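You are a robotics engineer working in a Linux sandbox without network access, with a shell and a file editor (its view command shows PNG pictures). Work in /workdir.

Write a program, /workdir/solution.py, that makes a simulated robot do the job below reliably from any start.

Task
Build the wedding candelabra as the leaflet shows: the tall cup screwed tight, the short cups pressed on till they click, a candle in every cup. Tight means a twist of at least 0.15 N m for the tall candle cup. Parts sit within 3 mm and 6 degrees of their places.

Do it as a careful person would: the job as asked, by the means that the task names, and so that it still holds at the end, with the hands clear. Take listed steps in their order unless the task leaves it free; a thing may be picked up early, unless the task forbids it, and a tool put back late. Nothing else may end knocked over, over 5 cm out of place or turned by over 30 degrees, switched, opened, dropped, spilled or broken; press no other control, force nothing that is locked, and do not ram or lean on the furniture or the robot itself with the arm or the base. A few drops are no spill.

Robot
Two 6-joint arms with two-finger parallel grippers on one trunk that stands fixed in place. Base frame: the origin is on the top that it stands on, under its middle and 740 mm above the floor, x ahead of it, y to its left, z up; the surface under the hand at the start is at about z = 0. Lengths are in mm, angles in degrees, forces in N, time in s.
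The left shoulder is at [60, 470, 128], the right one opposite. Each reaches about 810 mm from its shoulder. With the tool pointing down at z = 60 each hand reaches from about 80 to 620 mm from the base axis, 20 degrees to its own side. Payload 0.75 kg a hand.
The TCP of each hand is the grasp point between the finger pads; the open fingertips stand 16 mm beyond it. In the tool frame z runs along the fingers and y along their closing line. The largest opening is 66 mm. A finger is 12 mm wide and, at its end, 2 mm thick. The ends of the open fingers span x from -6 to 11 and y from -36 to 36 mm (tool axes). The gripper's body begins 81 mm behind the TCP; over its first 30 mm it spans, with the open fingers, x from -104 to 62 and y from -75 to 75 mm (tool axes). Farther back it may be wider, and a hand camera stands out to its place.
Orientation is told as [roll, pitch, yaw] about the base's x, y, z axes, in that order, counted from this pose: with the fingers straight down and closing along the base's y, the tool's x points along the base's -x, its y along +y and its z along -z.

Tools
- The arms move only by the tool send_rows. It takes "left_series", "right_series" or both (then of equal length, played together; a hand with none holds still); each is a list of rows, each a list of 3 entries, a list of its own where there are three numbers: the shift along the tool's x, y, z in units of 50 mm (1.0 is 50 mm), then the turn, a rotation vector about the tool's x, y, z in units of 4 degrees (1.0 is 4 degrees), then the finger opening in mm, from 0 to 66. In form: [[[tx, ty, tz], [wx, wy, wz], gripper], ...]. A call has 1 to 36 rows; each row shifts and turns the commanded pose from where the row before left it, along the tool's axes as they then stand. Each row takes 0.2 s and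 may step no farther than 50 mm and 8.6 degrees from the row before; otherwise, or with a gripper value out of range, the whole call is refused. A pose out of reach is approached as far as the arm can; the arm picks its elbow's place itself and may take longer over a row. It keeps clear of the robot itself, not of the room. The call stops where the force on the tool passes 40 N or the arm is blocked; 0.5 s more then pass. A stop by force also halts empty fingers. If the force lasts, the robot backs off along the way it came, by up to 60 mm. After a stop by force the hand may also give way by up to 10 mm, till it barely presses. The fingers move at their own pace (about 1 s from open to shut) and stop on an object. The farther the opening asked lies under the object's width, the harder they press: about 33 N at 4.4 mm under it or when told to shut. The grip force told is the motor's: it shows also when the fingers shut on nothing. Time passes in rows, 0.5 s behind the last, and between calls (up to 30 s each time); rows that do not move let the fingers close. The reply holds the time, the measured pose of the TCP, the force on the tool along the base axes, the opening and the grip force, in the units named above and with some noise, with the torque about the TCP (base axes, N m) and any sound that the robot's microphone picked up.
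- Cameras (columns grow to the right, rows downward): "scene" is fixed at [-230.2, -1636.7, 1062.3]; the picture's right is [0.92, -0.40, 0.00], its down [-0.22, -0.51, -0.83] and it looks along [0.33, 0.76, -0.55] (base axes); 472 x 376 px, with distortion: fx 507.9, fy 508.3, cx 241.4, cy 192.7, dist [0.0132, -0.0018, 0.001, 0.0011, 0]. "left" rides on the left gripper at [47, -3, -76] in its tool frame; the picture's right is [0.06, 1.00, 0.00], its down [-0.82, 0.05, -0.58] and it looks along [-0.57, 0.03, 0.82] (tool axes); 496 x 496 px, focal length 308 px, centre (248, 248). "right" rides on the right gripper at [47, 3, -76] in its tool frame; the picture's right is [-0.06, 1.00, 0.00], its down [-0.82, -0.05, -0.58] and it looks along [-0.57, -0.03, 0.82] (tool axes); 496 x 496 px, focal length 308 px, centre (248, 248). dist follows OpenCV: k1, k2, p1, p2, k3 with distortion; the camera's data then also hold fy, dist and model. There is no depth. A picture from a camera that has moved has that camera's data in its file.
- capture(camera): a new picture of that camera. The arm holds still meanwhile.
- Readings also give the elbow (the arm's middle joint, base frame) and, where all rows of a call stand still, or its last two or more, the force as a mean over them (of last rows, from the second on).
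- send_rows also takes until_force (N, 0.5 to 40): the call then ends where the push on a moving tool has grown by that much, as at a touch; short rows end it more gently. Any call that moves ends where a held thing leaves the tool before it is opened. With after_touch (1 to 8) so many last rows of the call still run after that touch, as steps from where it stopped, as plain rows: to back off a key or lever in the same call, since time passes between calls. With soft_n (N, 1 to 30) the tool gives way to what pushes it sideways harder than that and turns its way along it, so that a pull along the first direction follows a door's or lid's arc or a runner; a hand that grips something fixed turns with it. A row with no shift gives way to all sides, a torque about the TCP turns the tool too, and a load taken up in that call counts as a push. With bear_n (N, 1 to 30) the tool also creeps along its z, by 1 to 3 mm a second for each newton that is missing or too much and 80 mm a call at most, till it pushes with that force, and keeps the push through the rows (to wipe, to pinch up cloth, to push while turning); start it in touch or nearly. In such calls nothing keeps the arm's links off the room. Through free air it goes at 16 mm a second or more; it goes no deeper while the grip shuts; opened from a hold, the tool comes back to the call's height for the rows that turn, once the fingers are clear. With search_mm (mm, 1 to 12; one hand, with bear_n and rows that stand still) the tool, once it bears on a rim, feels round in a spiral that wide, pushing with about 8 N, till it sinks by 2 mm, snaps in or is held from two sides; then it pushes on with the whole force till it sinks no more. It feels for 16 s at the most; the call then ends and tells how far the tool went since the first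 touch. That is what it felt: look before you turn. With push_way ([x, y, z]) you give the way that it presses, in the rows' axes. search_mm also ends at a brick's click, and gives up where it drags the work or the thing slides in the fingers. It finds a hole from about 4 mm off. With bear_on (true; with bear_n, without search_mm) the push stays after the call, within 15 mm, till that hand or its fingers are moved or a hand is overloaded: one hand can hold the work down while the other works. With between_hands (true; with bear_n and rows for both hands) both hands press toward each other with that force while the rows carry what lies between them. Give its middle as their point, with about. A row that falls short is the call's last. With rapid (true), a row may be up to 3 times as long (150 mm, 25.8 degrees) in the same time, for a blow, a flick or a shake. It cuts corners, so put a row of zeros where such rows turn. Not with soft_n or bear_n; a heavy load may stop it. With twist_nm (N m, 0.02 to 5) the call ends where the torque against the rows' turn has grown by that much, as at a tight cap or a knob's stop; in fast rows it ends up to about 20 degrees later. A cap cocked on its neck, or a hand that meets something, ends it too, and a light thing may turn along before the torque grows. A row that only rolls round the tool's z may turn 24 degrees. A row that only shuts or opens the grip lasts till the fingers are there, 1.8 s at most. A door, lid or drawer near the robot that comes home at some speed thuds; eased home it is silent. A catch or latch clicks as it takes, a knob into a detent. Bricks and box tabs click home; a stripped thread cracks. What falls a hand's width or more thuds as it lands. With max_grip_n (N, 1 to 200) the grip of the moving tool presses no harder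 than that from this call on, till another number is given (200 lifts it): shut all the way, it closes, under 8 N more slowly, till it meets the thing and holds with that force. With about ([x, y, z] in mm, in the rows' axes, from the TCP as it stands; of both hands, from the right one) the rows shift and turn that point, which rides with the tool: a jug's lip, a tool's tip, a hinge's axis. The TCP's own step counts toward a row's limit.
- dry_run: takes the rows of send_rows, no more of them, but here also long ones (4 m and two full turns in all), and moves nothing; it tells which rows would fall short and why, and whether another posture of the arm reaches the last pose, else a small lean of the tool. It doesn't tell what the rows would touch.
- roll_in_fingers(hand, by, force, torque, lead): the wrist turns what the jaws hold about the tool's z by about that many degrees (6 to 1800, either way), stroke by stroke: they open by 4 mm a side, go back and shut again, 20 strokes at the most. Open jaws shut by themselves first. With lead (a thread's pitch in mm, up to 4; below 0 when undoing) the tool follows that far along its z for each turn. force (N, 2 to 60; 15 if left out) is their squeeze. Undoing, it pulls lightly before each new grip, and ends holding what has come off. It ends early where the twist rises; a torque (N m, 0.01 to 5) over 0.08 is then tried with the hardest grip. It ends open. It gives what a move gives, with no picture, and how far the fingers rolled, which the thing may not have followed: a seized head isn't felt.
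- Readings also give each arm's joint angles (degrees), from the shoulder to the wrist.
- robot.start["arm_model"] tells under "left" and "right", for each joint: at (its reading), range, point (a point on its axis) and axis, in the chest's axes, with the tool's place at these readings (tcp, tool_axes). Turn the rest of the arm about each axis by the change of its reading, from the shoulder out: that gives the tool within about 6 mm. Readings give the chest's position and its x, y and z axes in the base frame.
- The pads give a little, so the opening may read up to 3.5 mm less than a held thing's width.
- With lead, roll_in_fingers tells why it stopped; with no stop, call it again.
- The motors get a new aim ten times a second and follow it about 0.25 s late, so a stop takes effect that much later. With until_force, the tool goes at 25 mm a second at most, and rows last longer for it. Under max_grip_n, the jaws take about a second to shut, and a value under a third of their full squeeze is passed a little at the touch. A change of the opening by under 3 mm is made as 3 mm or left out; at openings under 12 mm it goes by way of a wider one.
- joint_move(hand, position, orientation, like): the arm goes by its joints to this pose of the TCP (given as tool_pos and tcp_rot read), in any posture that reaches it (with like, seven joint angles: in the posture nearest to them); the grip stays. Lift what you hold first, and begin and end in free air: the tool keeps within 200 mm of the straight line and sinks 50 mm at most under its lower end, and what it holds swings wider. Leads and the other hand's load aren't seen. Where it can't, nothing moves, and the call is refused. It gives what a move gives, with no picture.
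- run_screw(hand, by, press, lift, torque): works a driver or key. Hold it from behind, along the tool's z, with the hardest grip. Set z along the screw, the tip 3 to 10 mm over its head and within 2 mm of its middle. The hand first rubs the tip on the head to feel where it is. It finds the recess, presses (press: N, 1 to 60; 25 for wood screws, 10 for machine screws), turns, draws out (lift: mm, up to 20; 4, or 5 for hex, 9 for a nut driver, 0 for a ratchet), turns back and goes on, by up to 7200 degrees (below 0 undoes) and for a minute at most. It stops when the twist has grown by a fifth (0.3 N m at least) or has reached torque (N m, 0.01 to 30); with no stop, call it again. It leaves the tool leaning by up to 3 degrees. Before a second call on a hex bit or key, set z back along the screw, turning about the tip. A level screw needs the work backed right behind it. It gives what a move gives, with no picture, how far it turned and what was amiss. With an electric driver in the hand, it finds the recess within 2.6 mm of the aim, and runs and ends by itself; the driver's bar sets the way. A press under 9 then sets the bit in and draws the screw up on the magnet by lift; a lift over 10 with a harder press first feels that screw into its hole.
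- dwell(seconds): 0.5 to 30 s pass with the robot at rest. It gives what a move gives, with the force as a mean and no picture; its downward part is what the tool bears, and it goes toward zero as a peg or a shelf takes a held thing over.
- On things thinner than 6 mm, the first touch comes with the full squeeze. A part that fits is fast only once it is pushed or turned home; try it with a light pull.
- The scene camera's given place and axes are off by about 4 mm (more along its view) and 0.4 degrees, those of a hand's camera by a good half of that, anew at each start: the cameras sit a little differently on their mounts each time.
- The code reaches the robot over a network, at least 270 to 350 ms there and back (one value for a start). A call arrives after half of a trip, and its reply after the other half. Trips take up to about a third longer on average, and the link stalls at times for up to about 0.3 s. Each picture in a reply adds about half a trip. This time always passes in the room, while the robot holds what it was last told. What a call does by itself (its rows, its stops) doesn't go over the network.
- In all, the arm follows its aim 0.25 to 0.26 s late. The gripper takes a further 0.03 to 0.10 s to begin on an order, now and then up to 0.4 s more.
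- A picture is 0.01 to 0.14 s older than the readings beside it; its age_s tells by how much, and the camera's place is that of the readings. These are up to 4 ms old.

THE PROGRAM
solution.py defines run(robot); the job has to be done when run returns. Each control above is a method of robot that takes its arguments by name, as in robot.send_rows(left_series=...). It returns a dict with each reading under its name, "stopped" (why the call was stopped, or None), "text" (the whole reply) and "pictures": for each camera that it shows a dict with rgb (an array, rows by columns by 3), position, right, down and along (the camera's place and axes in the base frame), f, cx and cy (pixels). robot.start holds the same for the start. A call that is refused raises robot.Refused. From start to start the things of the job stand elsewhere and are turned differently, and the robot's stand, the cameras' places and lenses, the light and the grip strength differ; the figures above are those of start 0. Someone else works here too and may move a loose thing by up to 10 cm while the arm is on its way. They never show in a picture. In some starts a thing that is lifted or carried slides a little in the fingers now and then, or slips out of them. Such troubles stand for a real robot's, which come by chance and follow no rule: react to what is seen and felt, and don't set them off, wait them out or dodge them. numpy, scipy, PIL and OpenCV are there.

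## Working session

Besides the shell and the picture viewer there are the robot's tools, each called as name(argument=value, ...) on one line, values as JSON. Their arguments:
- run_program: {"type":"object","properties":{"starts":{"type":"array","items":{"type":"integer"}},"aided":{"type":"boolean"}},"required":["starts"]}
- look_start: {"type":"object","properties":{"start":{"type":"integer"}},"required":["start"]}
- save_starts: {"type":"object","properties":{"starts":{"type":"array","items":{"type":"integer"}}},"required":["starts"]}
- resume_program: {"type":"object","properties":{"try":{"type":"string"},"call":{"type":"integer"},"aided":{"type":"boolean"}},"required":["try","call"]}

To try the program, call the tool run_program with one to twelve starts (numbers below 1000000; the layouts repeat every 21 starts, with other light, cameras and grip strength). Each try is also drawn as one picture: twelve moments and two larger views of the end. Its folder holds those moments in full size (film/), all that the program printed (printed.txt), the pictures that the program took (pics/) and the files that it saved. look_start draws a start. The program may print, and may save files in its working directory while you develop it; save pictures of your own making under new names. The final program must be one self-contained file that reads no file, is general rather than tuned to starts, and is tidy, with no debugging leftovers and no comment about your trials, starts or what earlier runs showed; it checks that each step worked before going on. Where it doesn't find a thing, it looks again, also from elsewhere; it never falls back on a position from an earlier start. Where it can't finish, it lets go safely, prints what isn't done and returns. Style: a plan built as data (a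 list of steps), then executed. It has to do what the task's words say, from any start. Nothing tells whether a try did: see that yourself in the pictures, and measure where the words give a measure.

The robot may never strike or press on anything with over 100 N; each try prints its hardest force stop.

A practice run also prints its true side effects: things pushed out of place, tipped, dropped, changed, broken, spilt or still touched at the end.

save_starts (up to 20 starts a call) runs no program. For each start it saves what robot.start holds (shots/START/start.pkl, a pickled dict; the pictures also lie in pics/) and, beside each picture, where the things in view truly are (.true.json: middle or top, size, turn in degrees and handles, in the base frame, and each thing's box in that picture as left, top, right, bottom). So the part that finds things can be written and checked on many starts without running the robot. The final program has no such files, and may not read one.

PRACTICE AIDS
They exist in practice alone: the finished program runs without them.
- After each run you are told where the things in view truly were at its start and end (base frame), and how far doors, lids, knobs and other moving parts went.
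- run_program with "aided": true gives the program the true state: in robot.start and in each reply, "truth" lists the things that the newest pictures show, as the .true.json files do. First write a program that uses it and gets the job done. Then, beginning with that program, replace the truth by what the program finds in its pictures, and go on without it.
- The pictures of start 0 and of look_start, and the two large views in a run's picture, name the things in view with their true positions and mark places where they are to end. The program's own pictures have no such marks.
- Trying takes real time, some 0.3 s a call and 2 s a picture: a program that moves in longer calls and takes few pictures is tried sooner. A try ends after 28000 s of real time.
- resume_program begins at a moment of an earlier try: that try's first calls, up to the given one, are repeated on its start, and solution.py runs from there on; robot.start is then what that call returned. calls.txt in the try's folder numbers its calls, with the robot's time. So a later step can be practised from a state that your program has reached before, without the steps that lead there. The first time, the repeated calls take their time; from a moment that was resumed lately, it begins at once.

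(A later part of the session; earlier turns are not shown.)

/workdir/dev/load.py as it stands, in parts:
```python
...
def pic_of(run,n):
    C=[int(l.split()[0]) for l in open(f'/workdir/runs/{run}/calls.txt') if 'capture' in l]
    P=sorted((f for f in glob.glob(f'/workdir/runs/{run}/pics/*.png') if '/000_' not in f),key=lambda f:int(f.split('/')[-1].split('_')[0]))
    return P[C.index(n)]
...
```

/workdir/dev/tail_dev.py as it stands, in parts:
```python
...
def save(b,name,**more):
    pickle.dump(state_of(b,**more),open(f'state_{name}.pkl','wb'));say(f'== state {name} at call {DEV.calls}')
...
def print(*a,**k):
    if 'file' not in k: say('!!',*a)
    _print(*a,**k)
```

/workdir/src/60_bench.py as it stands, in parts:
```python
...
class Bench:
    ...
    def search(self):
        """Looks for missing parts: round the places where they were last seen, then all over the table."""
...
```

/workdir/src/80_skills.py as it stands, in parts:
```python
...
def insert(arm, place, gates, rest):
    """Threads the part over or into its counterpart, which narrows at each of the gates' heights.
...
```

```bash
cd /workdir; f=runs/035_start48/log.txt; n=$(grep -n "does not click" $f | head -1 | cut -d: -f1); awk -v n=$n 'NR>n && NR<=n+125' $f | grep -v "S[12][0-9]\.[0-9] " | cut -c1-150 | head -90
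```

```text
>> back_off 
#765 r n7 at [ 368.1 -135.5  228.3] miss [-0.6 -0.6 -1.7] F [-6.7 -0.4 -3.7] S-1.8 gap 25.9   
#766 l n1 at [357.7 525.3 280.4] miss [ 1.7  0.4 -1.9] F [-1.4 -0.9 -2.7] S-1.5 gap 66.1   
#767 r n11 at [ 312.4 -307.9  273.8] miss [-1.3 -1.2 -1.5] F [4.0 0.0 2.3] S0.4 gap 25.9   
#768 look ('drip dish', [361.0, -314.0, 119.0], -2.0, 0) ('drip dish', [277.0, -226.0, 118.0], 59.0, 0) ('ble plinth', [361.0, -229.0, 58.0], -91.0, 0
#769 r n9 at [ 272.4 -255.6  274.0] miss [ 0.4  0.2 -1.4] F [-2.3 -0.8 -2.8] S-1.2 gap 25.9   
#770 look ('drip dish', [277.0, -226.0, 118.0], 59.0, 0) ('ble plinth', [361.0, -229.0, 58.0], -91.0, 0) ('candle cup', [361.0, -229.0, 135.0], -18.0,
#771 r n6 at [ 240.2 -324.8  257.3] miss [-0.3 -0.8 -0.2] F [2.7 1.1 3.1] S0.9 gap 25.9   
#772 look ('drip dish', [277.0, -226.0, 118.0], 59.0, 0) ('drip dish', [361.0, -314.0, 119.0], -2.0, 0) ('ble plinth', [361.0, -229.0, 58.0], -91.0, 0
   fit49 plinth q0.47 d [-0.1  0.4 -0.0 -0.0 -0.0  0.2] at [ 361.6 -224.8   -0.0] lean 0.0 yaw -1.0
   fit50 plinth q0.47 d [ 1.4  0.3 -0.0 -0.0 -0.0 -0.9] at [ 361.5 -224.8   -0.0] lean 0.0 yaw -0.9
   fit51 crosspiece q0.73 d [ 0.0 -0.2  0.0  0.0 -0.0 -0.2] at [ 362.9 -225.0   89.4] lean 0.0 yaw -1.0
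>> confirm 
#773 look ('drip dish', [277.0, -226.0, 118.0], 59.0, 0) ('drip dish', [361.0, -314.0, 119.0], -2.0, 0) ('ble plinth', [361.0, -229.0, 58.0], -91.0, 0
   fit52 short cup q0.00 d [-0.0  0.0  0.0 -0.0 -0.0  0.0] at [ 364.3 -140.0  117.3] lean 0.0 yaw 49.2
#774 r n8 at [ 327.3 -226.5  305.1] miss [ 0.0  0.9 -0.3] F [-3.6  0.5 -4.5] S-2.3 gap 25.9   
#775 look ('ble plinth', [361.0, -229.0, 58.0], -91.0, 0) ('candle cup', [361.0, -229.0, 135.0], -18.0, 0) ('rose ring', [362.0, -228.0, 43.0], -91.0,
#776 r n9 at [ 280.1 -183.0  304.9] miss [ 0.2  0.4 -0.5] F [-2.9 -1.0 -2.3] S-0.5 gap 25.9   
#777 look ('drip dish', [277.0, -226.0, 118.0], 59.0, 0) ('candle cup', [363.0, -144.0, 137.0], -97.0, 0) ('drip dish', [364.0, -143.0, 118.0], -147.0
#778 r n6 at [ 257.2 -255.3  287.4] miss [-0.6  0.6 -0.1] F [4.2 2.0 2.8] S-0.1 gap 25.9   
#779 look ('drip dish', [277.0, -226.0, 118.0], 59.0, 0) ('ble plinth', [361.0, -229.0, 58.0], -91.0, 0) ('candle cup', [361.0, -229.0, 135.0], -18.0,
   fit53 short cup q0.87 d [-0.4 -0.4 -0.6  0.0 -0.0 -0.0] at [ 364.4 -140.6  116.8] lean 0.0 yaw 49.2
>> press_home 
#780 r n10 at [ 367.8 -137.3  197.8] miss [-0.5 -0.3  1.7] F [-6.6 -0.5 -2.7] S-1.3 gap 25.9   
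#781 r n1 at [ 368.0 -137.2  198.0] miss [-0.3 -0.4  1.9] F [-5.8 -0.4 -1.9] S-0.6 gap 25.9   
#782 r n1 at [ 367.8 -137.6  192.4] miss [-0.8 -0.5  0.8] F [2.6 0.6 2.2] S1.5 gap 25.9   
#783 r n1 at [ 367.9 -137.3  188.1] miss [-0.5 -0.4  1.0] F [ 1.0 -0.3  2.5] S2.0 gap 25.9   
#784 r n1 at [ 368.2 -137.2  183.1] miss [-0.2 -0.5  0.5] F [0.9 0.5 3.5] S3.1 gap 25.9   
#785 r n1 at [ 368.7 -136.9  178.9] miss [ 0.3 -0.7  0.8] F [ 1.5 -0.3  2.3] S1.7 gap 25.9   
#786 r n1 at [ 366.4 -136.2  177.6] miss [-0.7  1.5 -0.5] F [-4.2  0.5 -2.4] S-1.6 gap 25.9   
#787 r n1 at [ 368.9 -137.5  178.3] miss [-0.0 -1.3  0.2] F [-3.0  0.1 -1.3] S-1.3 gap 25.9   
#788 r n1 at [ 367.5 -136.2  178.7] miss [-0.0  0.6  0.6] F [-2.8 -0.8 -2.8] S-2.1 gap 25.9   
#789 r n1 at [ 368.0 -136.8  178.9] miss [-0.1 -0.1  0.8] F [-3.5  0.7 -1.3] S-0.8 gap 25.9   
#790 r n1 at [ 369.1 -137.2  176.4] miss [ 0.3 -1.2  1.3] F [1.3 0.1 1.9] S1.4 gap 25.9   
#791 r n1 at [ 369.5 -137.4  172.8] miss [ 0.5 -1.6  0.7] F [0.3 0.4 2.5] S2.1 gap 25.9   
#792 r n1 at [ 369.8 -136.7  171.3] miss [ 1.2 -1.4  2.2] F [2.8 1.6 9.4] S8.7 gap 26.2   
#793 r n1 at [ 369.7 -136.5  171.2] miss [ 1.3 -1.2  2.1] F [-2.5  1.0  6.9] S6.8 gap 25.9   
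#794 r n1 at [ 369.7 -136.0  171.4] miss [ 1.7 -0.8  2.3] F [-0.3  1.5  8.1] S7.6 gap 25.9   
#795 r n1 at [ 368.9 -134.5  170.1] miss [2.2 0.8 1.0] F [-2.3  1.3  8.3] S8.3 gap 26.2   
#806 r n1 at [ 367.3 -134.2  168.7] miss [ 1.4  2.2 -0.4] F [ 0.0  1.6 35.0] S34.1 gap 26.2   
#807 r n1 at [ 367.7 -134.4  169.3] miss [1.5 1.7 0.2] F [ 0.7 -0.5  6.9] S6.7 gap 25.9   
#808 r n8 at [ 368.4 -135.0  199.2] miss [ 0.0 -0.9 -5.1] F [-0.1  0.1 -3.1] S-2.8 gap 25.9   
!! left short cup: the short cup does not click
>> back_off 
#809 r n7 at [ 368.3 -135.7  226.8] miss [-0.7 -0.4 -3.2] F [-6.5  2.1 -3.0] S-1.3 gap 25.9   
#810 l n1 at [358.0 527.3 282.1] miss [0.8 1.9 1.7] F [-1.4  0.8 -0.4] S0.2 gap 66.1   
#811 r n11 at [ 312.4 -306.2  273.3] miss [-0.8  0.0 -2.0] F [4.5 0.7 2.2] S0.5 gap 25.9   
#812 look ('drip dish', [361.0, -314.0, 119.0], -2.0, 0) ('drip dish', [277.0, -226.0, 118.0], 59.0, 0) ('ble plinth', [361.0, -229.0, 58.0], -91.0, 0
#813 r n9 at [ 271.9 -255.3  273.4] miss [ 0.1  0.6 -2.0] F [-3.8 -1.1 -4.0] S-1.8 gap 25.9   
#814 look ('drip dish', [277.0, -226.0, 118.0], 59.0, 0) ('ble plinth', [361.0, -229.0, 58.0], -91.0, 0) ('candle cup', [361.0, -229.0, 135.0], -18.0,
#815 r n6 at [ 239.8 -323.8  257.1] miss [-0.2  0.0 -0.4] F [2.4 0.3 3.1] S1.0 gap 25.9   
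#816 look ('drip dish', [277.0, -226.0, 118.0], 59.0, 0) ('drip dish', [361.0, -314.0, 119.0], -2.0, 0) ('ble plinth', [361.0, -229.0, 58.0], -91.0, 0
   fit54 plinth q0.42 d [ 0.1 -0.0 -0.0  0.0  0.0 -0.3] at [ 361.6 -224.8   -0.0] lean 0.0 yaw -1.3
   fit55 plinth q0.44 d [ 1.6  0.0  0.0  0.0  0.0 -1.3] at [ 361.6 -224.8    0.0] lean 0.0 yaw -1.3
   fit56 crosspiece q0.70 d [ 0.1 -0.1 -0.0  0.0 -0.0  0.1] at [ 363.1 -225.0   89.4] lean 0.0 yaw -1.1
>> confirm 
#817 look ('drip dish', [277.0, -226.0, 118.0], 59.0, 0) ('drip dish', [361.0, -314.0, 119.0], -2.0, 0) ('ble plinth', [361.0, -229.0, 58.0], -91.0, 0
   fit57 short cup q0.00 d [ 0.0  0.0  0.0  0.0  0.0 -0.0] at [ 364.9 -140.6  116.8] lean 0.0 yaw 49.0
#818 r n8 at [ 327.3 -226.6  304.3] miss [-0.1  1.5 -1.1] F [-4.8  0.5 -3.4] S-0.7 gap 25.9   
#819 look ('ble plinth', [361.0, -229.0, 58.0], -91.0, 0) ('candle cup', [361.0, -229.0, 135.0], -18.0, 0) ('rose ring', [362.0, -228.0, 43.0], -91.0,
#820 r n9 at [ 280.9 -183.4  305.1] miss [ 0.4  0.2 -0.3] F [-3.7 -1.1 -4.1] S-2.0 gap 25.9   
#821 look ('drip dish', [277.0, -226.0, 118.0], 59.0, 0) ('candle cup', [364.0, -144.0, 137.0], -97.0, 0) ('ble plinth', [361.0, -229.0, 58.0], -91.0,
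#822 r n6 at [ 257.6 -256.3  287.4] miss [-1.0  0.1 -0.1] F [4.0 0.1 3.8] S1.0 gap 25.9   
#823 look ('drip dish', [277.0, -226.0, 118.0], 59.0, 0) ('ble plinth', [361.0, -229.0, 58.0], -91.0, 0) ('candle cup', [361.0, -229.0, 135.0], -18.0,
   fit58 short cup q0.86 d [ 0.0  0.2  0.2 -0.0 -0.0 -0.0] at [ 364.7 -140.4  116.9] lean 0.0 yaw 49.0
>> press_home 
#824 r n10 at [ 368.1 -137.8  198.1] miss [-1.0 -0.7  1.8] F [-6.2 -0.3 -2.7] S-1.4 gap 25.9   
#825 r n1 at [ 368.2 -137.7  198.3] miss [-0.9 -0.7  2.0] F [-5.8 -0.6 -2.9] S-1.6 gap 25.9   
#826 r n1 at [ 368.0 -138.0  193.0] miss [-1.3 -0.8  1.2] F [ 0.7 -1.0  0.9] S0.4 gap 25.9   
#827 r n1 at [ 368.7 -137.4  188.2] miss [-0.4 -0.9  0.9] F [1.8 0.3 2.4] S1.8 gap 25.9   
#828 r n1 at [ 369.0 -136.9  183.9] miss [ 0.2 -0.8  1.1] F [ 0.5 -0.5  3.4] S2.9 gap 25.9   
#829 r n1 at [ 368.7 -137.1  178.1] miss [-0.2 -0.7 -0.2] F [ 1.2 -0.3  2.6] S2.2 gap 25.9   
#830 r n1 at [ 367.2 -135.0  177.4] miss [ 0.4  1.8 -0.8] F [ 1.3 -0.1 -0.3] S-0.6 gap 25.9   
#831 r n1 at [ 368.9 -136.6  177.5] miss [ 0.3 -0.5 -0.7] F [-2.6 -0.3 -1.7] S-1.3 gap 25.9   
#832 r n1 at [ 369.2 -137.5  174.3] miss [-0.1 -1.4 -0.9] F [4.6 0.5 2.6] S1.7 gap 25.9   
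#833 r n1 at [ 369.3 -137.7  171.5] miss [-0.2 -1.5 -0.7] F [4.7 0.2 7.3] S6.4 gap 25.9   
#849 r n1 at [ 368.2 -134.2  167.9] miss [ 1.6  1.7 -1.3] F [ 2.1  1.4 31.3] S31.4 gap 25.5   
#850 r n1 at [ 368.1 -134.2  167.9] miss [ 1.6  1.8 -1.3] F [ 2.0  1.2 32.1] S32.3 gap 25.5   
#851 r n1 at [ 368.4 -134.6  168.3] miss [ 1.5  1.2 -0.9] F [ 7.3 -0.6  4.4] S4.0 gap 25.5   
#852 r n8 at [ 368.4 -136.6  200.2] miss [-1.5 -1.4 -3.2] F [ 1.4 -0.8 -3.5] S-3.4 gap 24.8   
!! left short cup: the short cup does not click
>> back_off 
#853 r n6 at [ 368.6 -140.1  228.8] miss [-2.4 -2.4 -1.2] F [-6.7  0.8 -3.3] S-1.5 gap 24.8   
#854 l n1 at [358.7 527.5 281.3] miss [ 0.7  0.0 -0.8] F [-3.8  0.0 -3.2] S-0.8 gap 66.1   
#855 r n11 at [ 311.7 -307.1  274.6] miss [-1.8 -0.4 -0.8] F [3.3 0.7 2.2] S1.1 gap 24.8   
#856 look ('candle cup', [310.0, -308.0, 241.0], -82.0, 7) ('drip dish', [360.0, -314.0, 119.0], -2.0, 0) ('drip dish', [277.0, -227.0, 118.0], 59.0, 
#857 r n9 at [ 272.1 -255.2  273.4] miss [ 0.2  0.5 -2.0] F [-3.9 -1.3 -4.0] S-1.9 gap 24.8   
#858 look ('candle cup', [272.0, -257.0, 240.0], -121.0, 7) ('drip dish', [277.0, -227.0, 118.0], 59.0, 0) ('bra column', [361.0, -230.0, 62.0], 162.0
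#859 r n6 at [ 239.0 -323.9  257.1] miss [-0.9  0.4 -0.4] F [2.8 0.6 3.2] S0.9 gap 24.8   
#860 look ('candle cup', [245.0, -319.0, 225.0], -100.0, 21) ('drip dish', [277.0, -227.0, 118.0], 59.0, 0) ('drip dish', [360.0, -314.0, 119.0], -2.0
```

```bash
cd /workdir && cat > /tmp/a.py <<'EOF'
import sys; sys.path.insert(0,'/workdir/dev')
from load import *
from load import _print
ims=[np.array(Image.open(pic_of('035_start48',n)).convert('RGB')) for n in (736,856,858)]
Image.fromarray(np.hstack(ims)).save('/workdir/view/a.png')
EOF
python3 /tmp/a.py; ls bak; grep -l "def press" bak/*/*.py bak/*.py 2>/dev/null
```

```text
src_029
src_034
src_035
bak/src_029/80_skills.py
bak/src_034/80_skills.py
bak/src_035/80_skills.py
```

View /workdir/view/a.png

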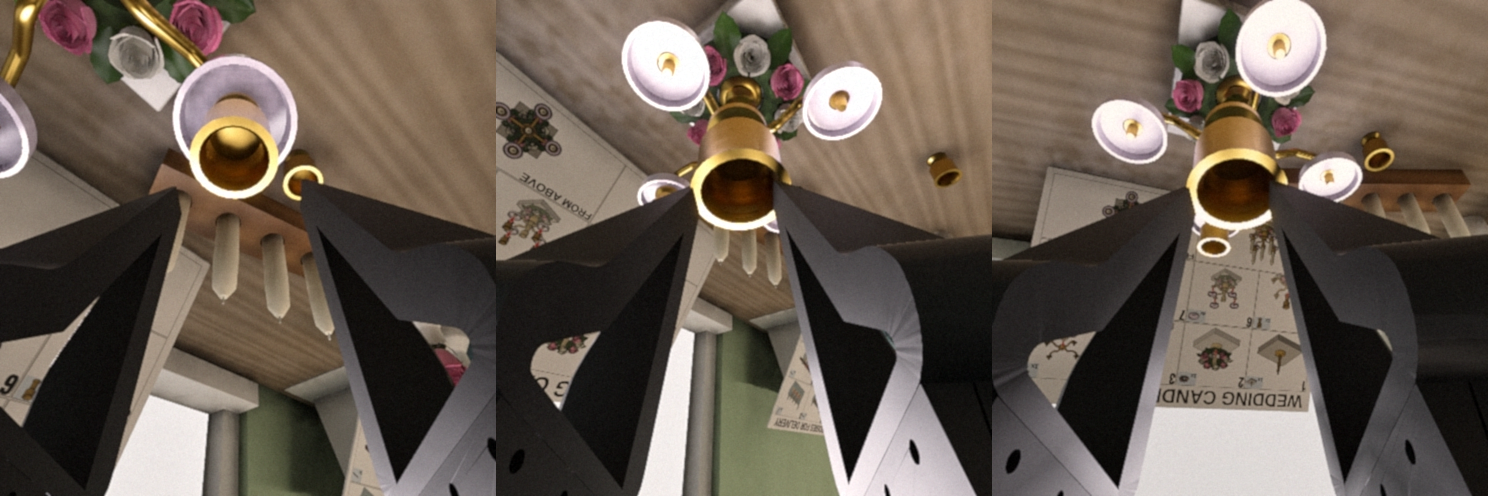

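```bash
cd /workdir && cat > dev/clicks.py <<'EOF'
import sys,re,glob,numpy as np
for pat in sys.argv[1:]:
  for d in sorted(glob.glob(f'/workdir/runs/{pat}_start*')):
    try: L=open(d+'/log.txt').read().split('\n')
    except: continue
    out=[];ph=''
    for i,l in enumerate(L):
        if l.startswith('>>'): ph=l.split()[1]
        if 'heard' in l and 'snap' in l:
            S=[float(re.search(r' S(-?[\d.]+)',x).group(1)) for x in L[i-3:i] if ' S' in x and re.search(r' S(-?[\d.]+)',x)]
            out.append(f'{ph[:3]}:{max(S):.0f}')
    if out: print(d.split('/')[-1],*out,end=' | ')
EOF
python3 dev/clicks.py 034 035; echo; python3 dev/clicks.py 01? 020 021 022
```

```text
034_start35 pre:16 pre:18 pre:17 pre:17 | 034_start36 pre:19 pre:20 pre:20 pre:20 | 034_start37 pre:17 pre:17 pre:17 pre:16 | 034_start38 pre:17 pre:21 pre:19 pre:14 | 034_start39 pre:15 pre:21 pre:22 pre:16 | 034_start40 pre:17 pre:16 pre:19 pre:19 | 034_start42 pre:21 pre:19 pre:18 pre:20 | 034_start43 pre:14 pre:14 pre:18 pre:19 | 034_start44 pre:18 pre:10 pre:17 pre:15 | 034_start45 pre:15 pre:18 pre:15 pre:17 | 034_start46 pre:19 pre:20 pre:16 pre:17 | 034_start47 pre:17 pre:20 pre:15 pre:19 | 035_start48 pre:17 | 035_start49 pre:18 pre:20 pre:20 pre:19 | 035_start50 pre:17 pre:21 pre:19 pre:17 | 035_start51 pre:15 pre:18 pre:15 pre:20 | 035_start52 pre:19 pre:16 pre:16 pre:25 | 035_start53 pre:21 pre:20 pre:19 pre:19 | 035_start54 pre:19 pre:18 pre:20 pre:15 | 035_start55 pre:15 pre:19 pre:18 pre:18 | 035_start56 pre:20 pre:16 pre:17 pre:21 | 035_start57 pre:19 pre:20 pre:17 pre:17 | 035_start58 pre:23 pre:16 pre:15 pre:16 | 035_start59 pre:17 pre:19 pre:16 pre:23 | 
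016_start3 pre:17 | 017_start3 pre:20 pre:18 pre:17 | 019_start0 pre:14 pre:17 pre:18 pre:19 | 019_start1 pre:19 pre:16 pre:16 pre:13 | 019_start3 pre:18 pre:17 pre:19 pre:16 | 022_start10 pre:15 pre:16 pre:16 pre:16 | 022_start2 pre:15 pre:18 pre:16 pre:15 | 022_start5 pre:17 pre:14 pre:20 pre:19 | 022_start6 pre:20 pre:14 pre:18 pre:16 | 022_start7 pre:17 pre:17 pre:17 pre:15 | 022_start9 pre:16 pre:16 pre:17 pre:20 | 
```

```bash
cd /workdir && ls && wc -l src/*.py && ls runs | tail -15 && cat build.py
```

```text
bak
build.py
dev
mont.py
pics
runs
shots
solution.py
src
start0
view
  143 src/10_geometry.py
  199 src/20_shapes.py
  290 src/30_vision.py
  193 src/40_arm.py
  103 src/50_calibration.py
  299 src/60_bench.py
  157 src/70_grips.py
  275 src/80_skills.py
  207 src/90_plan.py
 1866 total
034_start45
034_start46
034_start47
035_start48
035_start49
035_start50
035_start51
035_start52
035_start53
035_start54
035_start55
035_start56
035_start57
035_start58
035_start59
import glob,sys,base64,zlib
s='\n\n'.join(open(f).read().rstrip()+'\n' for f in sorted(glob.glob('/workdir/src/*.py')))
for t in sys.argv[1:]:
    if t.endswith('.pkl'): s+='\nSTATE=%r\n'%base64.b64encode(zlib.compress(open(t,'rb').read())).decode()
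    else: s+='\n\n'+open(f'/workdir/dev/{t}.py').read()
open('/workdir/solution.py','w').write(s);compile(s,'solution.py','exec');print(s.count('\n'),'lines')
```

```bash
cd /workdir && cat src/80_skills.py
```

```text
# ---------------------------------------------------------------- handling

# how a part may shift and turn in the fingers, in the tool's axes: as it is gripped, and when it slides
GRIPPED, SLID = (1.5, 0.6, 1.5, 0.3, 0.6, 0.5), (2, 0.6, 2.5, 0.6, 3, 0.6)
SLIDES = list(product((0, 5, 10, 15), (-7, 0, 7)))      # how far it may have sunk and turned
# where a part that does not go in, or that sticks, is tried next; x points away from the shoulder
FEELS = np.vstack([MIDDLE, circle(0.9, 0, 5, 180), circle(1.8, 0, 8, 180)])
SHAKES = np.vstack([(-1.3, 0, 0), MIDDLE, circle(1.3, 0, 3, 120), circle(2.4, 0, 4, 180)])
TIGHT, STROKE = 0.22, 135


def lower(arm, goal, stride=6.0, slack=-np.inf):
    """Brings the tool straight down in steps that correct its drift. Only within slack of the goal may it touch."""
    height, free = arm.goal[2, 3] - goal[2, 3], None
    for step, height in enumerate(np.linspace(height, 0, int(max(height, 0) / stride) + 2)[1:]):
        if step:
            arm.learn()
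        arm.follow([shift(z=height) @ goal])
        free = arm.support if free is None else min(free, arm.support) if step > 1 else arm.support
        if arm.support > free + 9 and arm.pose[2, 3] > goal[2, 3] + slack:
            raise Trouble("the hand meets something on its way down")


def rise(arm, height, stride=5.0):
    poses = shift(z=np.linspace(0, height, int(height / stride) + 2)[1:]) @ arm.goal
    arm.follow([pose for pose in poses if arm.reaches(pose)] or [arm.goal])


def close_on(bench, arm, thing, grip):
    """Comes down over a part, looks at it once more and shuts the fingers on it; grip is in the part's frame."""
    shape = thing.shape
    above = shift(z=hover_for(shape))
    arm.failed.append(thing.pose @ grip)
    bench.travel(arm, above @ thing.pose @ grip)
    arm.set_fingers(opening_for(shape))
    pose, quality = fit_loose(thing, [arm.look()], bench.standing(thing))
    if quality < 0.33:
        bench.lose(thing)
        raise Trouble(f"the {shape.name} is not where it was")
    thing.pose, grasp = pose, pose @ grip
    arm.follow([shift(z=-8) @ above @ grasp])
    arm.align(MIDDLE, grasp[:2, 3], 1.2)
    lower(arm, grasp, stride=8, slack=3)
    for _ in range(3):
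        if arm.miss()[2] > 1.5:
            arm.learn(1.0)
            arm.follow([grasp])
    arm.align(MIDDLE, grasp[:2, 3], 0.9)
    if arm.miss()[2] > 9:
        raise Trouble(f"the hand does not get down to the {shape.name}")
    arm.set_fingers(0, FIRM if thing.lies else SQUEEZE[shape])
    if not arm.grips(shape):
        arm.set_fingers(opening_for(shape))
        bench.lose(thing)
        raise Trouble(f"the fingers do not shut on the {shape.name}")
    arm.failed.pop()


def take(bench, move):
    arm, thing = move.arm, move.thing
    close_on(bench, arm, thing, move.spin @ move.grip)
    pose = inv(arm.pose) @ thing.pose @ move.spin
    thing.pose = shift(y=-apply(pose, move.grip[:3, 3])[1]) @ pose
    arm.held = thing
    rise(arm, lift_for(thing.shape), stride=4)


def sight_held(arm):
    """Looks how the part lies in the fingers, in case it has slid; returns the view, without the part."""
    def refit(pose, spread):
        return fit(thing.shape, pose, [view], spread, pivot=inv(pose) @ view.tool)

    view, thing = arm.look(), arm.held
    pose, quality = refit(view.tool @ thing.pose, GRIPPED)
    slides = [refit(shift(z=-sunk) @ view.tool @ turn("y", turned) @ thing.pose, SLID) for sunk, turned in SLIDES]
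    other, rival = refit(best_of(slides)[0], SLID)
    if max(quality, rival) < 0.3 or not arm.grips(thing.shape):
        raise Trouble(f"the {thing.shape.name} is not seen in the fingers")
    pose = other if rival > quality + 0.08 else pose
    thing.pose = inv(view.tool) @ pose
    view.cover(thing.shape, pose)
    return view


def vantages(bench, arm, view, above, guide):
    """Two tool poses near the one above the seat, from which the camera sees the guide past the part in the hand."""
    ahead = turn("z", yaw_of(above) + 180)
    offsets = np.array(list(product((-90, -65, -40, -20, 0, 20, 40), (-100, -70, -45, -25, 0, 25, 45, 70, 100), (0, 25))), float)
    poses = shift(*apply(ahead, offsets).T) @ above
    points = apply(guide.pose, guide.shape.edges(apply(inv(guide.pose), (above @ arm.mount)[:3, 3]))[0])
    points = np.vstack([points + step for step in circle(5, 0, 4)])
    shown = np.array([view.shows(view.pixels(apply(inv(pose @ arm.mount), points))).mean() for pose in poses])
    free = arm.reaches(poses) & (bench.room(arm, poses, arm.gap, bench.standing(), arm.held) > 12)
    merit = np.where(free, shown - norm(offsets) / 250, -np.inf)
    first = merit.argmax()
    second = np.where(norm(offsets[:, :2] - offsets[first, :2]) > 40, merit, -np.inf).argmax()
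    return [poses[i] for i in (second, first) if free[i] and shown[i] > 0.3]


def sight_seat(bench, arm, step):
    """Brings the part over its place and measures that place, by the parts that guide it there."""
    def guide_at(shape, z):
        return Thing(shape, shift(*seat[:2, 3], z + seat[2, 3] - step.seat[2, 3]) @ turn("z", yaw_of(seat)))

    seat, views = bench.seat(step), []
    view = sight_held(arm)
    place = easiest_turn(bench, arm, seat, step.entry)
    if place is None:
        raise Trouble(f"the {step.shape.name} cannot be put in as it is held")
    above = shift(z=step.entry + 24) @ place @ inv(arm.held.pose)
    for pose in vantages(bench, arm, view, above, guide_at(*step.guides[0])) + [above]:
        bench.travel(arm, pose)
        views.append(sight_held(arm))
    spin, found = inv(seat) @ place, []
    for shape, z in step.guides:
        guide, spread = guide_at(shape, z), 1.0 if found else 3.5
        pose, quality = fit(shape, guide.pose, views, (spread, spread, 0.6, 0, 0, 0), found)
        if quality < 0.35:
            raise Trouble(f"the {shape.name} is not seen where the {step.shape.name} belongs")
        seat = pose @ inv(guide.pose) @ seat
        found.append(Thing(shape, pose))
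    return seat @ spin


def height_over(arm, place):
    return (arm.pose @ arm.held.pose)[2, 3] - place[2, 3]


def dip(arm, place, height, free, push):
    """Lowers the part by the shoulder alone, which keeps it from drifting; says whether it got down to the height."""
    step = -2.0 / arm.slope(LIFT, arm.held.pose[:3, 3])[2]
    arm.turn_only({LIFT: step})
    for _ in range(12):
        if height_over(arm, place) < height or arm.support > free + push:
            break
        arm.drive([arm.aim + step * np.eye(6)[LIFT]])
    return height_over(arm, place) < height


def sink(arm, place, free, push, floor=-7.0):
    """Lowers the part till it bears with the push, or to the floor; returns how far above its place it is then."""
    goal = place @ inv(arm.held.pose)
    aim = height_over(arm, place)
    while aim > floor - 24 and height_over(arm, place) > floor:
        aim -= 4.0 if aim > floor + 16 else 2.0
        arm.follow([shift(z=aim) @ goal])
        if arm.support > free + push:
            break
    return height_over(arm, place)


def insert(arm, place, gates, rest):
    """Threads the part over or into its counterpart, which narrows at each of the gates' heights.

    It is to come to rest no higher than given.
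    """
    name, bottom, goal = arm.held.shape.name, arm.held.pose[:3, 3], place @ inv(arm.held.pose)
    outward = turn("z", polar(arm.side, goal)[0])
    lower(arm, shift(z=gates[0] + 4) @ goal, stride=5)
    free = arm.support
    for gate, following in zip(gates, gates[1:] + (None,)):
        for offset in apply(outward, FEELS):
            arm.align(bottom, (place[:3, 3] + offset)[:2], 0.5)
            if dip(arm, place, max(gate - 3, rest), free, 5):
                break
            arm.follow([shift(z=gate + height) @ goal for height in (3, 6, 8)])
            arm.follow([shift(*offset) @ shift(z=gate + 3) @ goal])
        else:
            raise Trouble(f"the {name} does not go in")
        floor = following + 4 if following else -7
        height = sink(arm, place, free, 6, floor)
        for offset in apply(outward, SHAKES):
            if height < max(floor, rest):
                break
            arm.follow([shift(z=height + 6) @ goal])
            arm.align(bottom, (place[:3, 3] + offset)[:2], 0.6, tries=3)
            height = sink(arm, shift(*offset) @ place, free, 6, floor)
        if height > max(floor, rest):
            raise Trouble(f"the {name} sticks {height:.0f} mm above its place")
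    if height < floor and arm.support < free + 4:
        raise Trouble(f"the {name} meets nothing in its place")


def press_home(bench, cup):
    """Pushes the cup straight down with a fingertip on either side of its rim, harder and harder, till it clicks."""
    if any(arm.clicked for arm in bench.arms.values()):
        return
    arm, tips = bench.arms["right"], np.array([7.0, 0, 16])
    rim = shift(*apply(cup.pose, (0, 0, cup.shape.height)))
    goals = rim @ tool_axes(polar(arm.side, rim)[0], np.arange(6, 30, 2)) @ shift(*-tips)
    goal = goals[arm.reaches(shift(z=32) @ goals).argmax()]
    bench.travel(arm, shift(z=24) @ goal)
    arm.set_fingers(25.5)
    lower(arm, shift(z=6) @ goal)
    free = arm.support
    arm.align(tips, cup.xy, 0.6)
    for depth in range(-3, 18, 3):
        arm.follow([shift(z=-depth) @ goal])
        if arm.support > free + 5 or (depth > 0 and arm.miss()[2] > 5):
            break
    arm.aim, arm.heading = arm.joints, np.eye(6)[LIFT]
    for push in range(6, 60, 3):
        if arm.clicked or arm.support > free + 30:
            break
        arm.drive([arm.aim], push)
        arm.learn(0.6, (ELBOW, WRIST))
    arm.turn_only({})
    arm.goal = arm.pose
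    rise(arm, 35)
    if not arm.clicked:
        raise Trouble(f"the {cup.shape.name} does not click")


def screw_tight(bench, cup):
    """Turns the cup down its thread, stroke by stroke, till it bears the twist that counts as tight."""
    arm, frictions = bench.arms["right"], [0.06]
    cup.pose = shift(*cup.pose[:3, 3]) @ turn("z", polar(arm.side, cup.pose)[0])
    close_on(bench, arm, cup, shift(z=cup.shape.grip_height - 5) @ tool_axes(0))
    arm.turn_only({})
    for _ in range(14):
        arm.roll_to(STROKE, twist_nm=TIGHT)
        if np.degrees(arm.aim[ROLL]) > STROKE - 1:
            frictions.append(arm.twisting)
        elif bears_twist(arm, np.median(frictions) + TIGHT):
            cup.pose[2, 3] = POST_TOP
            return step_back(arm, cup.shape)
        arm.set_fingers(release_for(cup.shape))
        arm.roll_to(-STROKE)
        arm.set_fingers(0)
        if not arm.grips(cup.shape):
            break
    step_back(arm, cup.shape)
    raise Trouble(f"the {cup.shape.name} does not get tight")


def bears_twist(arm, torque):
    """Turns on in small steps; says whether the twist rises to the torque."""
    for _ in range(16):
        arm.roll_to(np.degrees(arm.aim[ROLL]) + 0.5)
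        if arm.twisting > torque:
            return True
    return False


def step_back(arm, shape):
    arm.turn_only({})
    arm.set_fingers(release_for(shape))
    arm.goal = arm.pose
    rise(arm, hover_for(shape))


def let_go(arm, pose):
    thing, arm.held = arm.held, None
    thing.pose = pose
    step_back(arm, thing.shape)


def set_down(bench, arm, place):
    shape = arm.held.shape
    bench.travel(arm, shift(z=35) @ place @ inv(arm.held.pose))
    with suppress(Trouble):
        sight_held(arm)
    lower(arm, shift(z=8) @ place @ inv(arm.held.pose))
    if sink(arm, place, arm.support, 3) > 3:
        raise Trouble(f"the {shape.name} does not come down on the table")
    let_go(arm, place)


def put_aside(bench, arm):
    """Sets what the arm holds down on a free spot nearby."""
    for spot in bench.free_spots(arm.held.shape, arm.pose[:2, 3], most=30):
        place = easiest_turn(bench, arm, spot, 25)
        if place is not None:
            return set_down(bench, arm, place)
    raise Trouble(f"there is no free spot for the {arm.held.shape.name}")
```

```bash
cd /workdir && cat src/90_plan.py
```

```text
# ---------------------------------------------------------------- the steps

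@dataclass(eq=False)
class Step:
    name: str
    shape: Shape
    seat: np.ndarray            # where the part belongs, in the plinth's frame
    guides: list                # (shape, height) of what it is aimed at, the coarser one first
    gates: tuple                # the heights above its seat at which the way in narrows
    rest: float = 2.5           # how far above its seat it may come to rest, before it is fastened
    tilts: tuple = None         # the tilts at which it may be held, if not all will do
    prepare: Callable = None
    twirl: float = 0.0          # the turn it is given before it is let go, to start its thread
    fasten: Callable = None

    @property
    def entry(self):
        return self.gates[0]


def first_step_with(shape):
    return next(step for step in PLAN if step.shape is shape)


def relay(bench, move):
    take(bench, move)
    set_down(bench, move.arm, move.place)


def stand_up(bench, thing):
    """Sets a part that has fallen over on its foot again, if a hand can get at it."""
    for _ in range(2):
        move = thing.lies and plan_righting(bench, thing)
        if move:
            relay(bench, move)


def make_room(bench):
    """Moves aside the parts that the hands could not take any more once the candelabra's arms are on."""
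    for thing in [thing for shape in (TALL_CUP, SHORT_CUP, DISH, CANDLE) for thing in bench.loose(shape)]:
        shape, step = thing.shape, first_step_with(thing.shape)
        last = max(i for i, other in enumerate(PLAN) if other.shape is (SHORT_CUP if shape is CANDLE else shape))
        bulk = [Thing(other.shape, bench.seat(other)).bulk for other in PLAN[:last + 1] if other not in bench.mounted]
        costs = [taking_costs(bench, arm, thing, grip, bulk).min() + cost
                 for arm in bench.arms.values() for grip, cost in grips_on(thing, step.tilts or TILTS[shape])]
        if min(costs) > (8 if shape is CANDLE else 4):
            move = plan_relay(bench, thing, bench.seat(step), step.entry, step.tilts, bulk[:1])
            if move:
                relay(bench, move)


def clear_round(bench, thing):
    """Moves away a close neighbour of a part that no hand can get at."""
    neighbours = [other for shape in PARTS for other in bench.loose(shape) if 0 < norm(other.xy - thing.xy) < 150]
    for other in sorted(neighbours, key=lambda other: norm(other.xy - thing.xy)):
        step = first_step_with(other.shape)
        move = plan_relay(bench, other, bench.seat(step), step.entry, step.tilts, [(*thing.xy, 110, 0)])
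        if move:
            return relay(bench, move)


def fetch(bench, step):
    """Takes up a part for the step; one that is badly placed for it is first brought to a better spot."""
    def direct(things):
        return cheapest(plan_move(bench, thing, bench.seat(step), step.entry, SHOULDER, step.tilts) for thing in things)

    for thing in bench.standing():
        stand_up(bench, thing)
    left = [thing for thing in bench.things if thing.shape is step.shape and not thing.placed]
    if not left:
        raise Trouble(f"no {step.shape.name} is to be seen")
    things = bench.loose(step.shape)
    move = direct(things)
    if move is None or move.cost > 6:
        detour = cheapest(plan_relay(bench, thing, bench.seat(step), step.entry, step.tilts) for thing in things[:2])
        if detour and (move is None or detour.cost + 3 < move.cost):
            relay(bench, detour)
            move = direct([detour.thing])
    if move is None:
        clear_round(bench, left[0])
        bench.lose(left[0])
        raise Trouble(f"no hand can bring a {step.shape.name} to its place")
    take(bench, move)


def put_in(bench, arm, step):
    thing = arm.held
    place = sight_seat(bench, arm, step)
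    for other in bench.arms.values():
        other.clicked = False
    insert(arm, place, step.gates, step.rest)
    pose = shift(z=max(height_over(arm, place) - 1, 0)) @ place
    if step.twirl:
        arm.turn_only({})
        arm.roll_to(step.twirl)
    bench.mounted[step], thing.placed = thing, True
    let_go(arm, pose)


def confirm(bench, thing):
    """Looks whether a part stands in its place: from where the nearer hand is, and failing that from above."""
    arm = min(bench.arms.values(), key=lambda arm: norm(arm.pose[:2, 3] - thing.xy))
    for look in (lambda: [arm.look()], lambda: bench.orbit(bench.arms["right"], np.r_[thing.xy, 110], OVERVIEW)):
        spread = (1.2, 1.2, 1.2, 0, 0, 2 * bool(thing.shape.period))
        pose, quality = fit(thing.shape, thing.pose, look(), spread, bench.standing(thing))
        if quality > 0.4:
            thing.pose = pose
            return
    bench.lose(thing)
    raise Trouble(f"the {thing.shape.name} is not seen in its place")


def mount(bench, step):
    """Does what is left to do of a step."""
    if step not in bench.mounted:
        if not bench.holder:
            if step.prepare:
                step.prepare(bench)
            fetch(bench, step)
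        put_in(bench, bench.holder, step)
    confirm(bench, bench.mounted[step])
    if step.fasten:
        step.fasten(bench, bench.mounted[step])
        confirm(bench, bench.mounted[step])


def back_off(bench):
    """After trouble: notes whether a part has left the fingers, and lifts the hands."""
    for arm in bench.arms.values():
        if arm.held:
            arm.set_fingers(0)
            if arm.gap < 10:
                arm.held.pose = arm.pose
                bench.lose(arm.held)
                arm.held = None
        elif arm.opening < 10 < arm.gap:
            arm.set_fingers(arm.gap + 9)
        arm.goal = arm.pose
        rise(arm, max(230 - arm.goal[2, 3], 0))


def look_round(bench):
    """Surveys the work place; failing that, from other stations."""
    for turned in (0, -8, 8):
        try:
            return bench.survey(turned)
        except Trouble as trouble:
            print(f"looking round: {trouble}")
    raise Trouble("the work place cannot be made out")


def carry_out(bench, step):
    """Tries a step till it is done. A part that is still held gets one more try before all is looked at anew."""
    for attempt in range(7):
        try:
            if attempt:
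                back_off(bench)
                if not (attempt % 2 and bench.holder and bench.holder.held.shape is step.shape):
                    if bench.holder:
                        put_aside(bench, bench.holder)
                    bench.resight_stand()
                    bench.search()
            return mount(bench, step)
        except Trouble as trouble:
            print(f"{step.name}: {trouble}")
    raise Trouble(f"the {step.name} cannot be put in its place")


# ---------------------------------------------------------------- the plan

HUB = POST_TOP - 14
ARMS = {name: shift(*ARM_ENDS[i]) for name, i in (("far", 0), ("left", 1), ("right", 3), ("near", 2))}
CUPS = [(name, end, SHORT_CUP, HUB + STEP_TOP) for name, end in ARMS.items()]
CUPS.insert(2, ("middle", shift(), TALL_CUP, POST_TOP))
PLAN = [
    Step("rose ring", RING, shift(z=PLINTH_TOP), [(POST, 0)], (STUD_TOP - PLINTH_TOP, 8)),
    Step("column", COLUMN, shift(z=DOME_TOP), [(POST, 0)], (STUD_TOP - DOME_TOP, POST_TOP - DOME_TOP), rest=5),
    Step("crosspiece", CROSSPIECE, shift(z=HUB), [(COLUMN, DOME_TOP), (POST, 0)], (STUD_TOP - HUB, POST_TOP - HUB),
         prepare=make_room),
    Step("tall cup", TALL_CUP, shift(z=POST_TOP), [(CROSSPIECE, HUB)], (STUD_TOP - POST_TOP,), rest=10, tilts=(0,),
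         prepare=Bench.resight_stand, twirl=STROKE, fasten=screw_tight),
    *[Step(f"{name} drip dish", DISH, end @ shift(z=HUB + PAN_TOP), [(ARM_END, HUB)],
           (PIN_TOP - PAN_TOP, STEP_TOP - PAN_TOP), prepare=Bench.resight_stand if name == "far" else None)
      for name, end in ARMS.items()],
    *[Step(f"{name} short cup", SHORT_CUP, end @ shift(z=HUB + STEP_TOP), [(DISH, HUB + PAN_TOP), (ARM_END, HUB)],
           (PIN_TOP - STEP_TOP,), rest=7, tilts=(10, 0, 20), fasten=press_home) for name, end in ARMS.items()],
    *[Step(f"{name} candle", CANDLE, end @ shift(z=z + cup.height - 22), [(cup, z)], (22,), rest=6)
      for name, end, cup, z in CUPS],
]


def run(robot):
    bench, steps = Bench(robot), list(PLAN)
    try:
        look_round(bench)
        while steps:
            carry_out(bench, steps[0])
            steps.pop(0)
    except Trouble as trouble:
        print(f"Giving up: {trouble}. Not done: {', '.join(step.name for step in steps)}.")
        with suppress(Trouble):
            back_off(bench)
            if bench.holder:
                put_aside(bench, bench.holder)
    for arm in bench.arms.values():
        with suppress(Trouble):
            bench.park(arm)
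```

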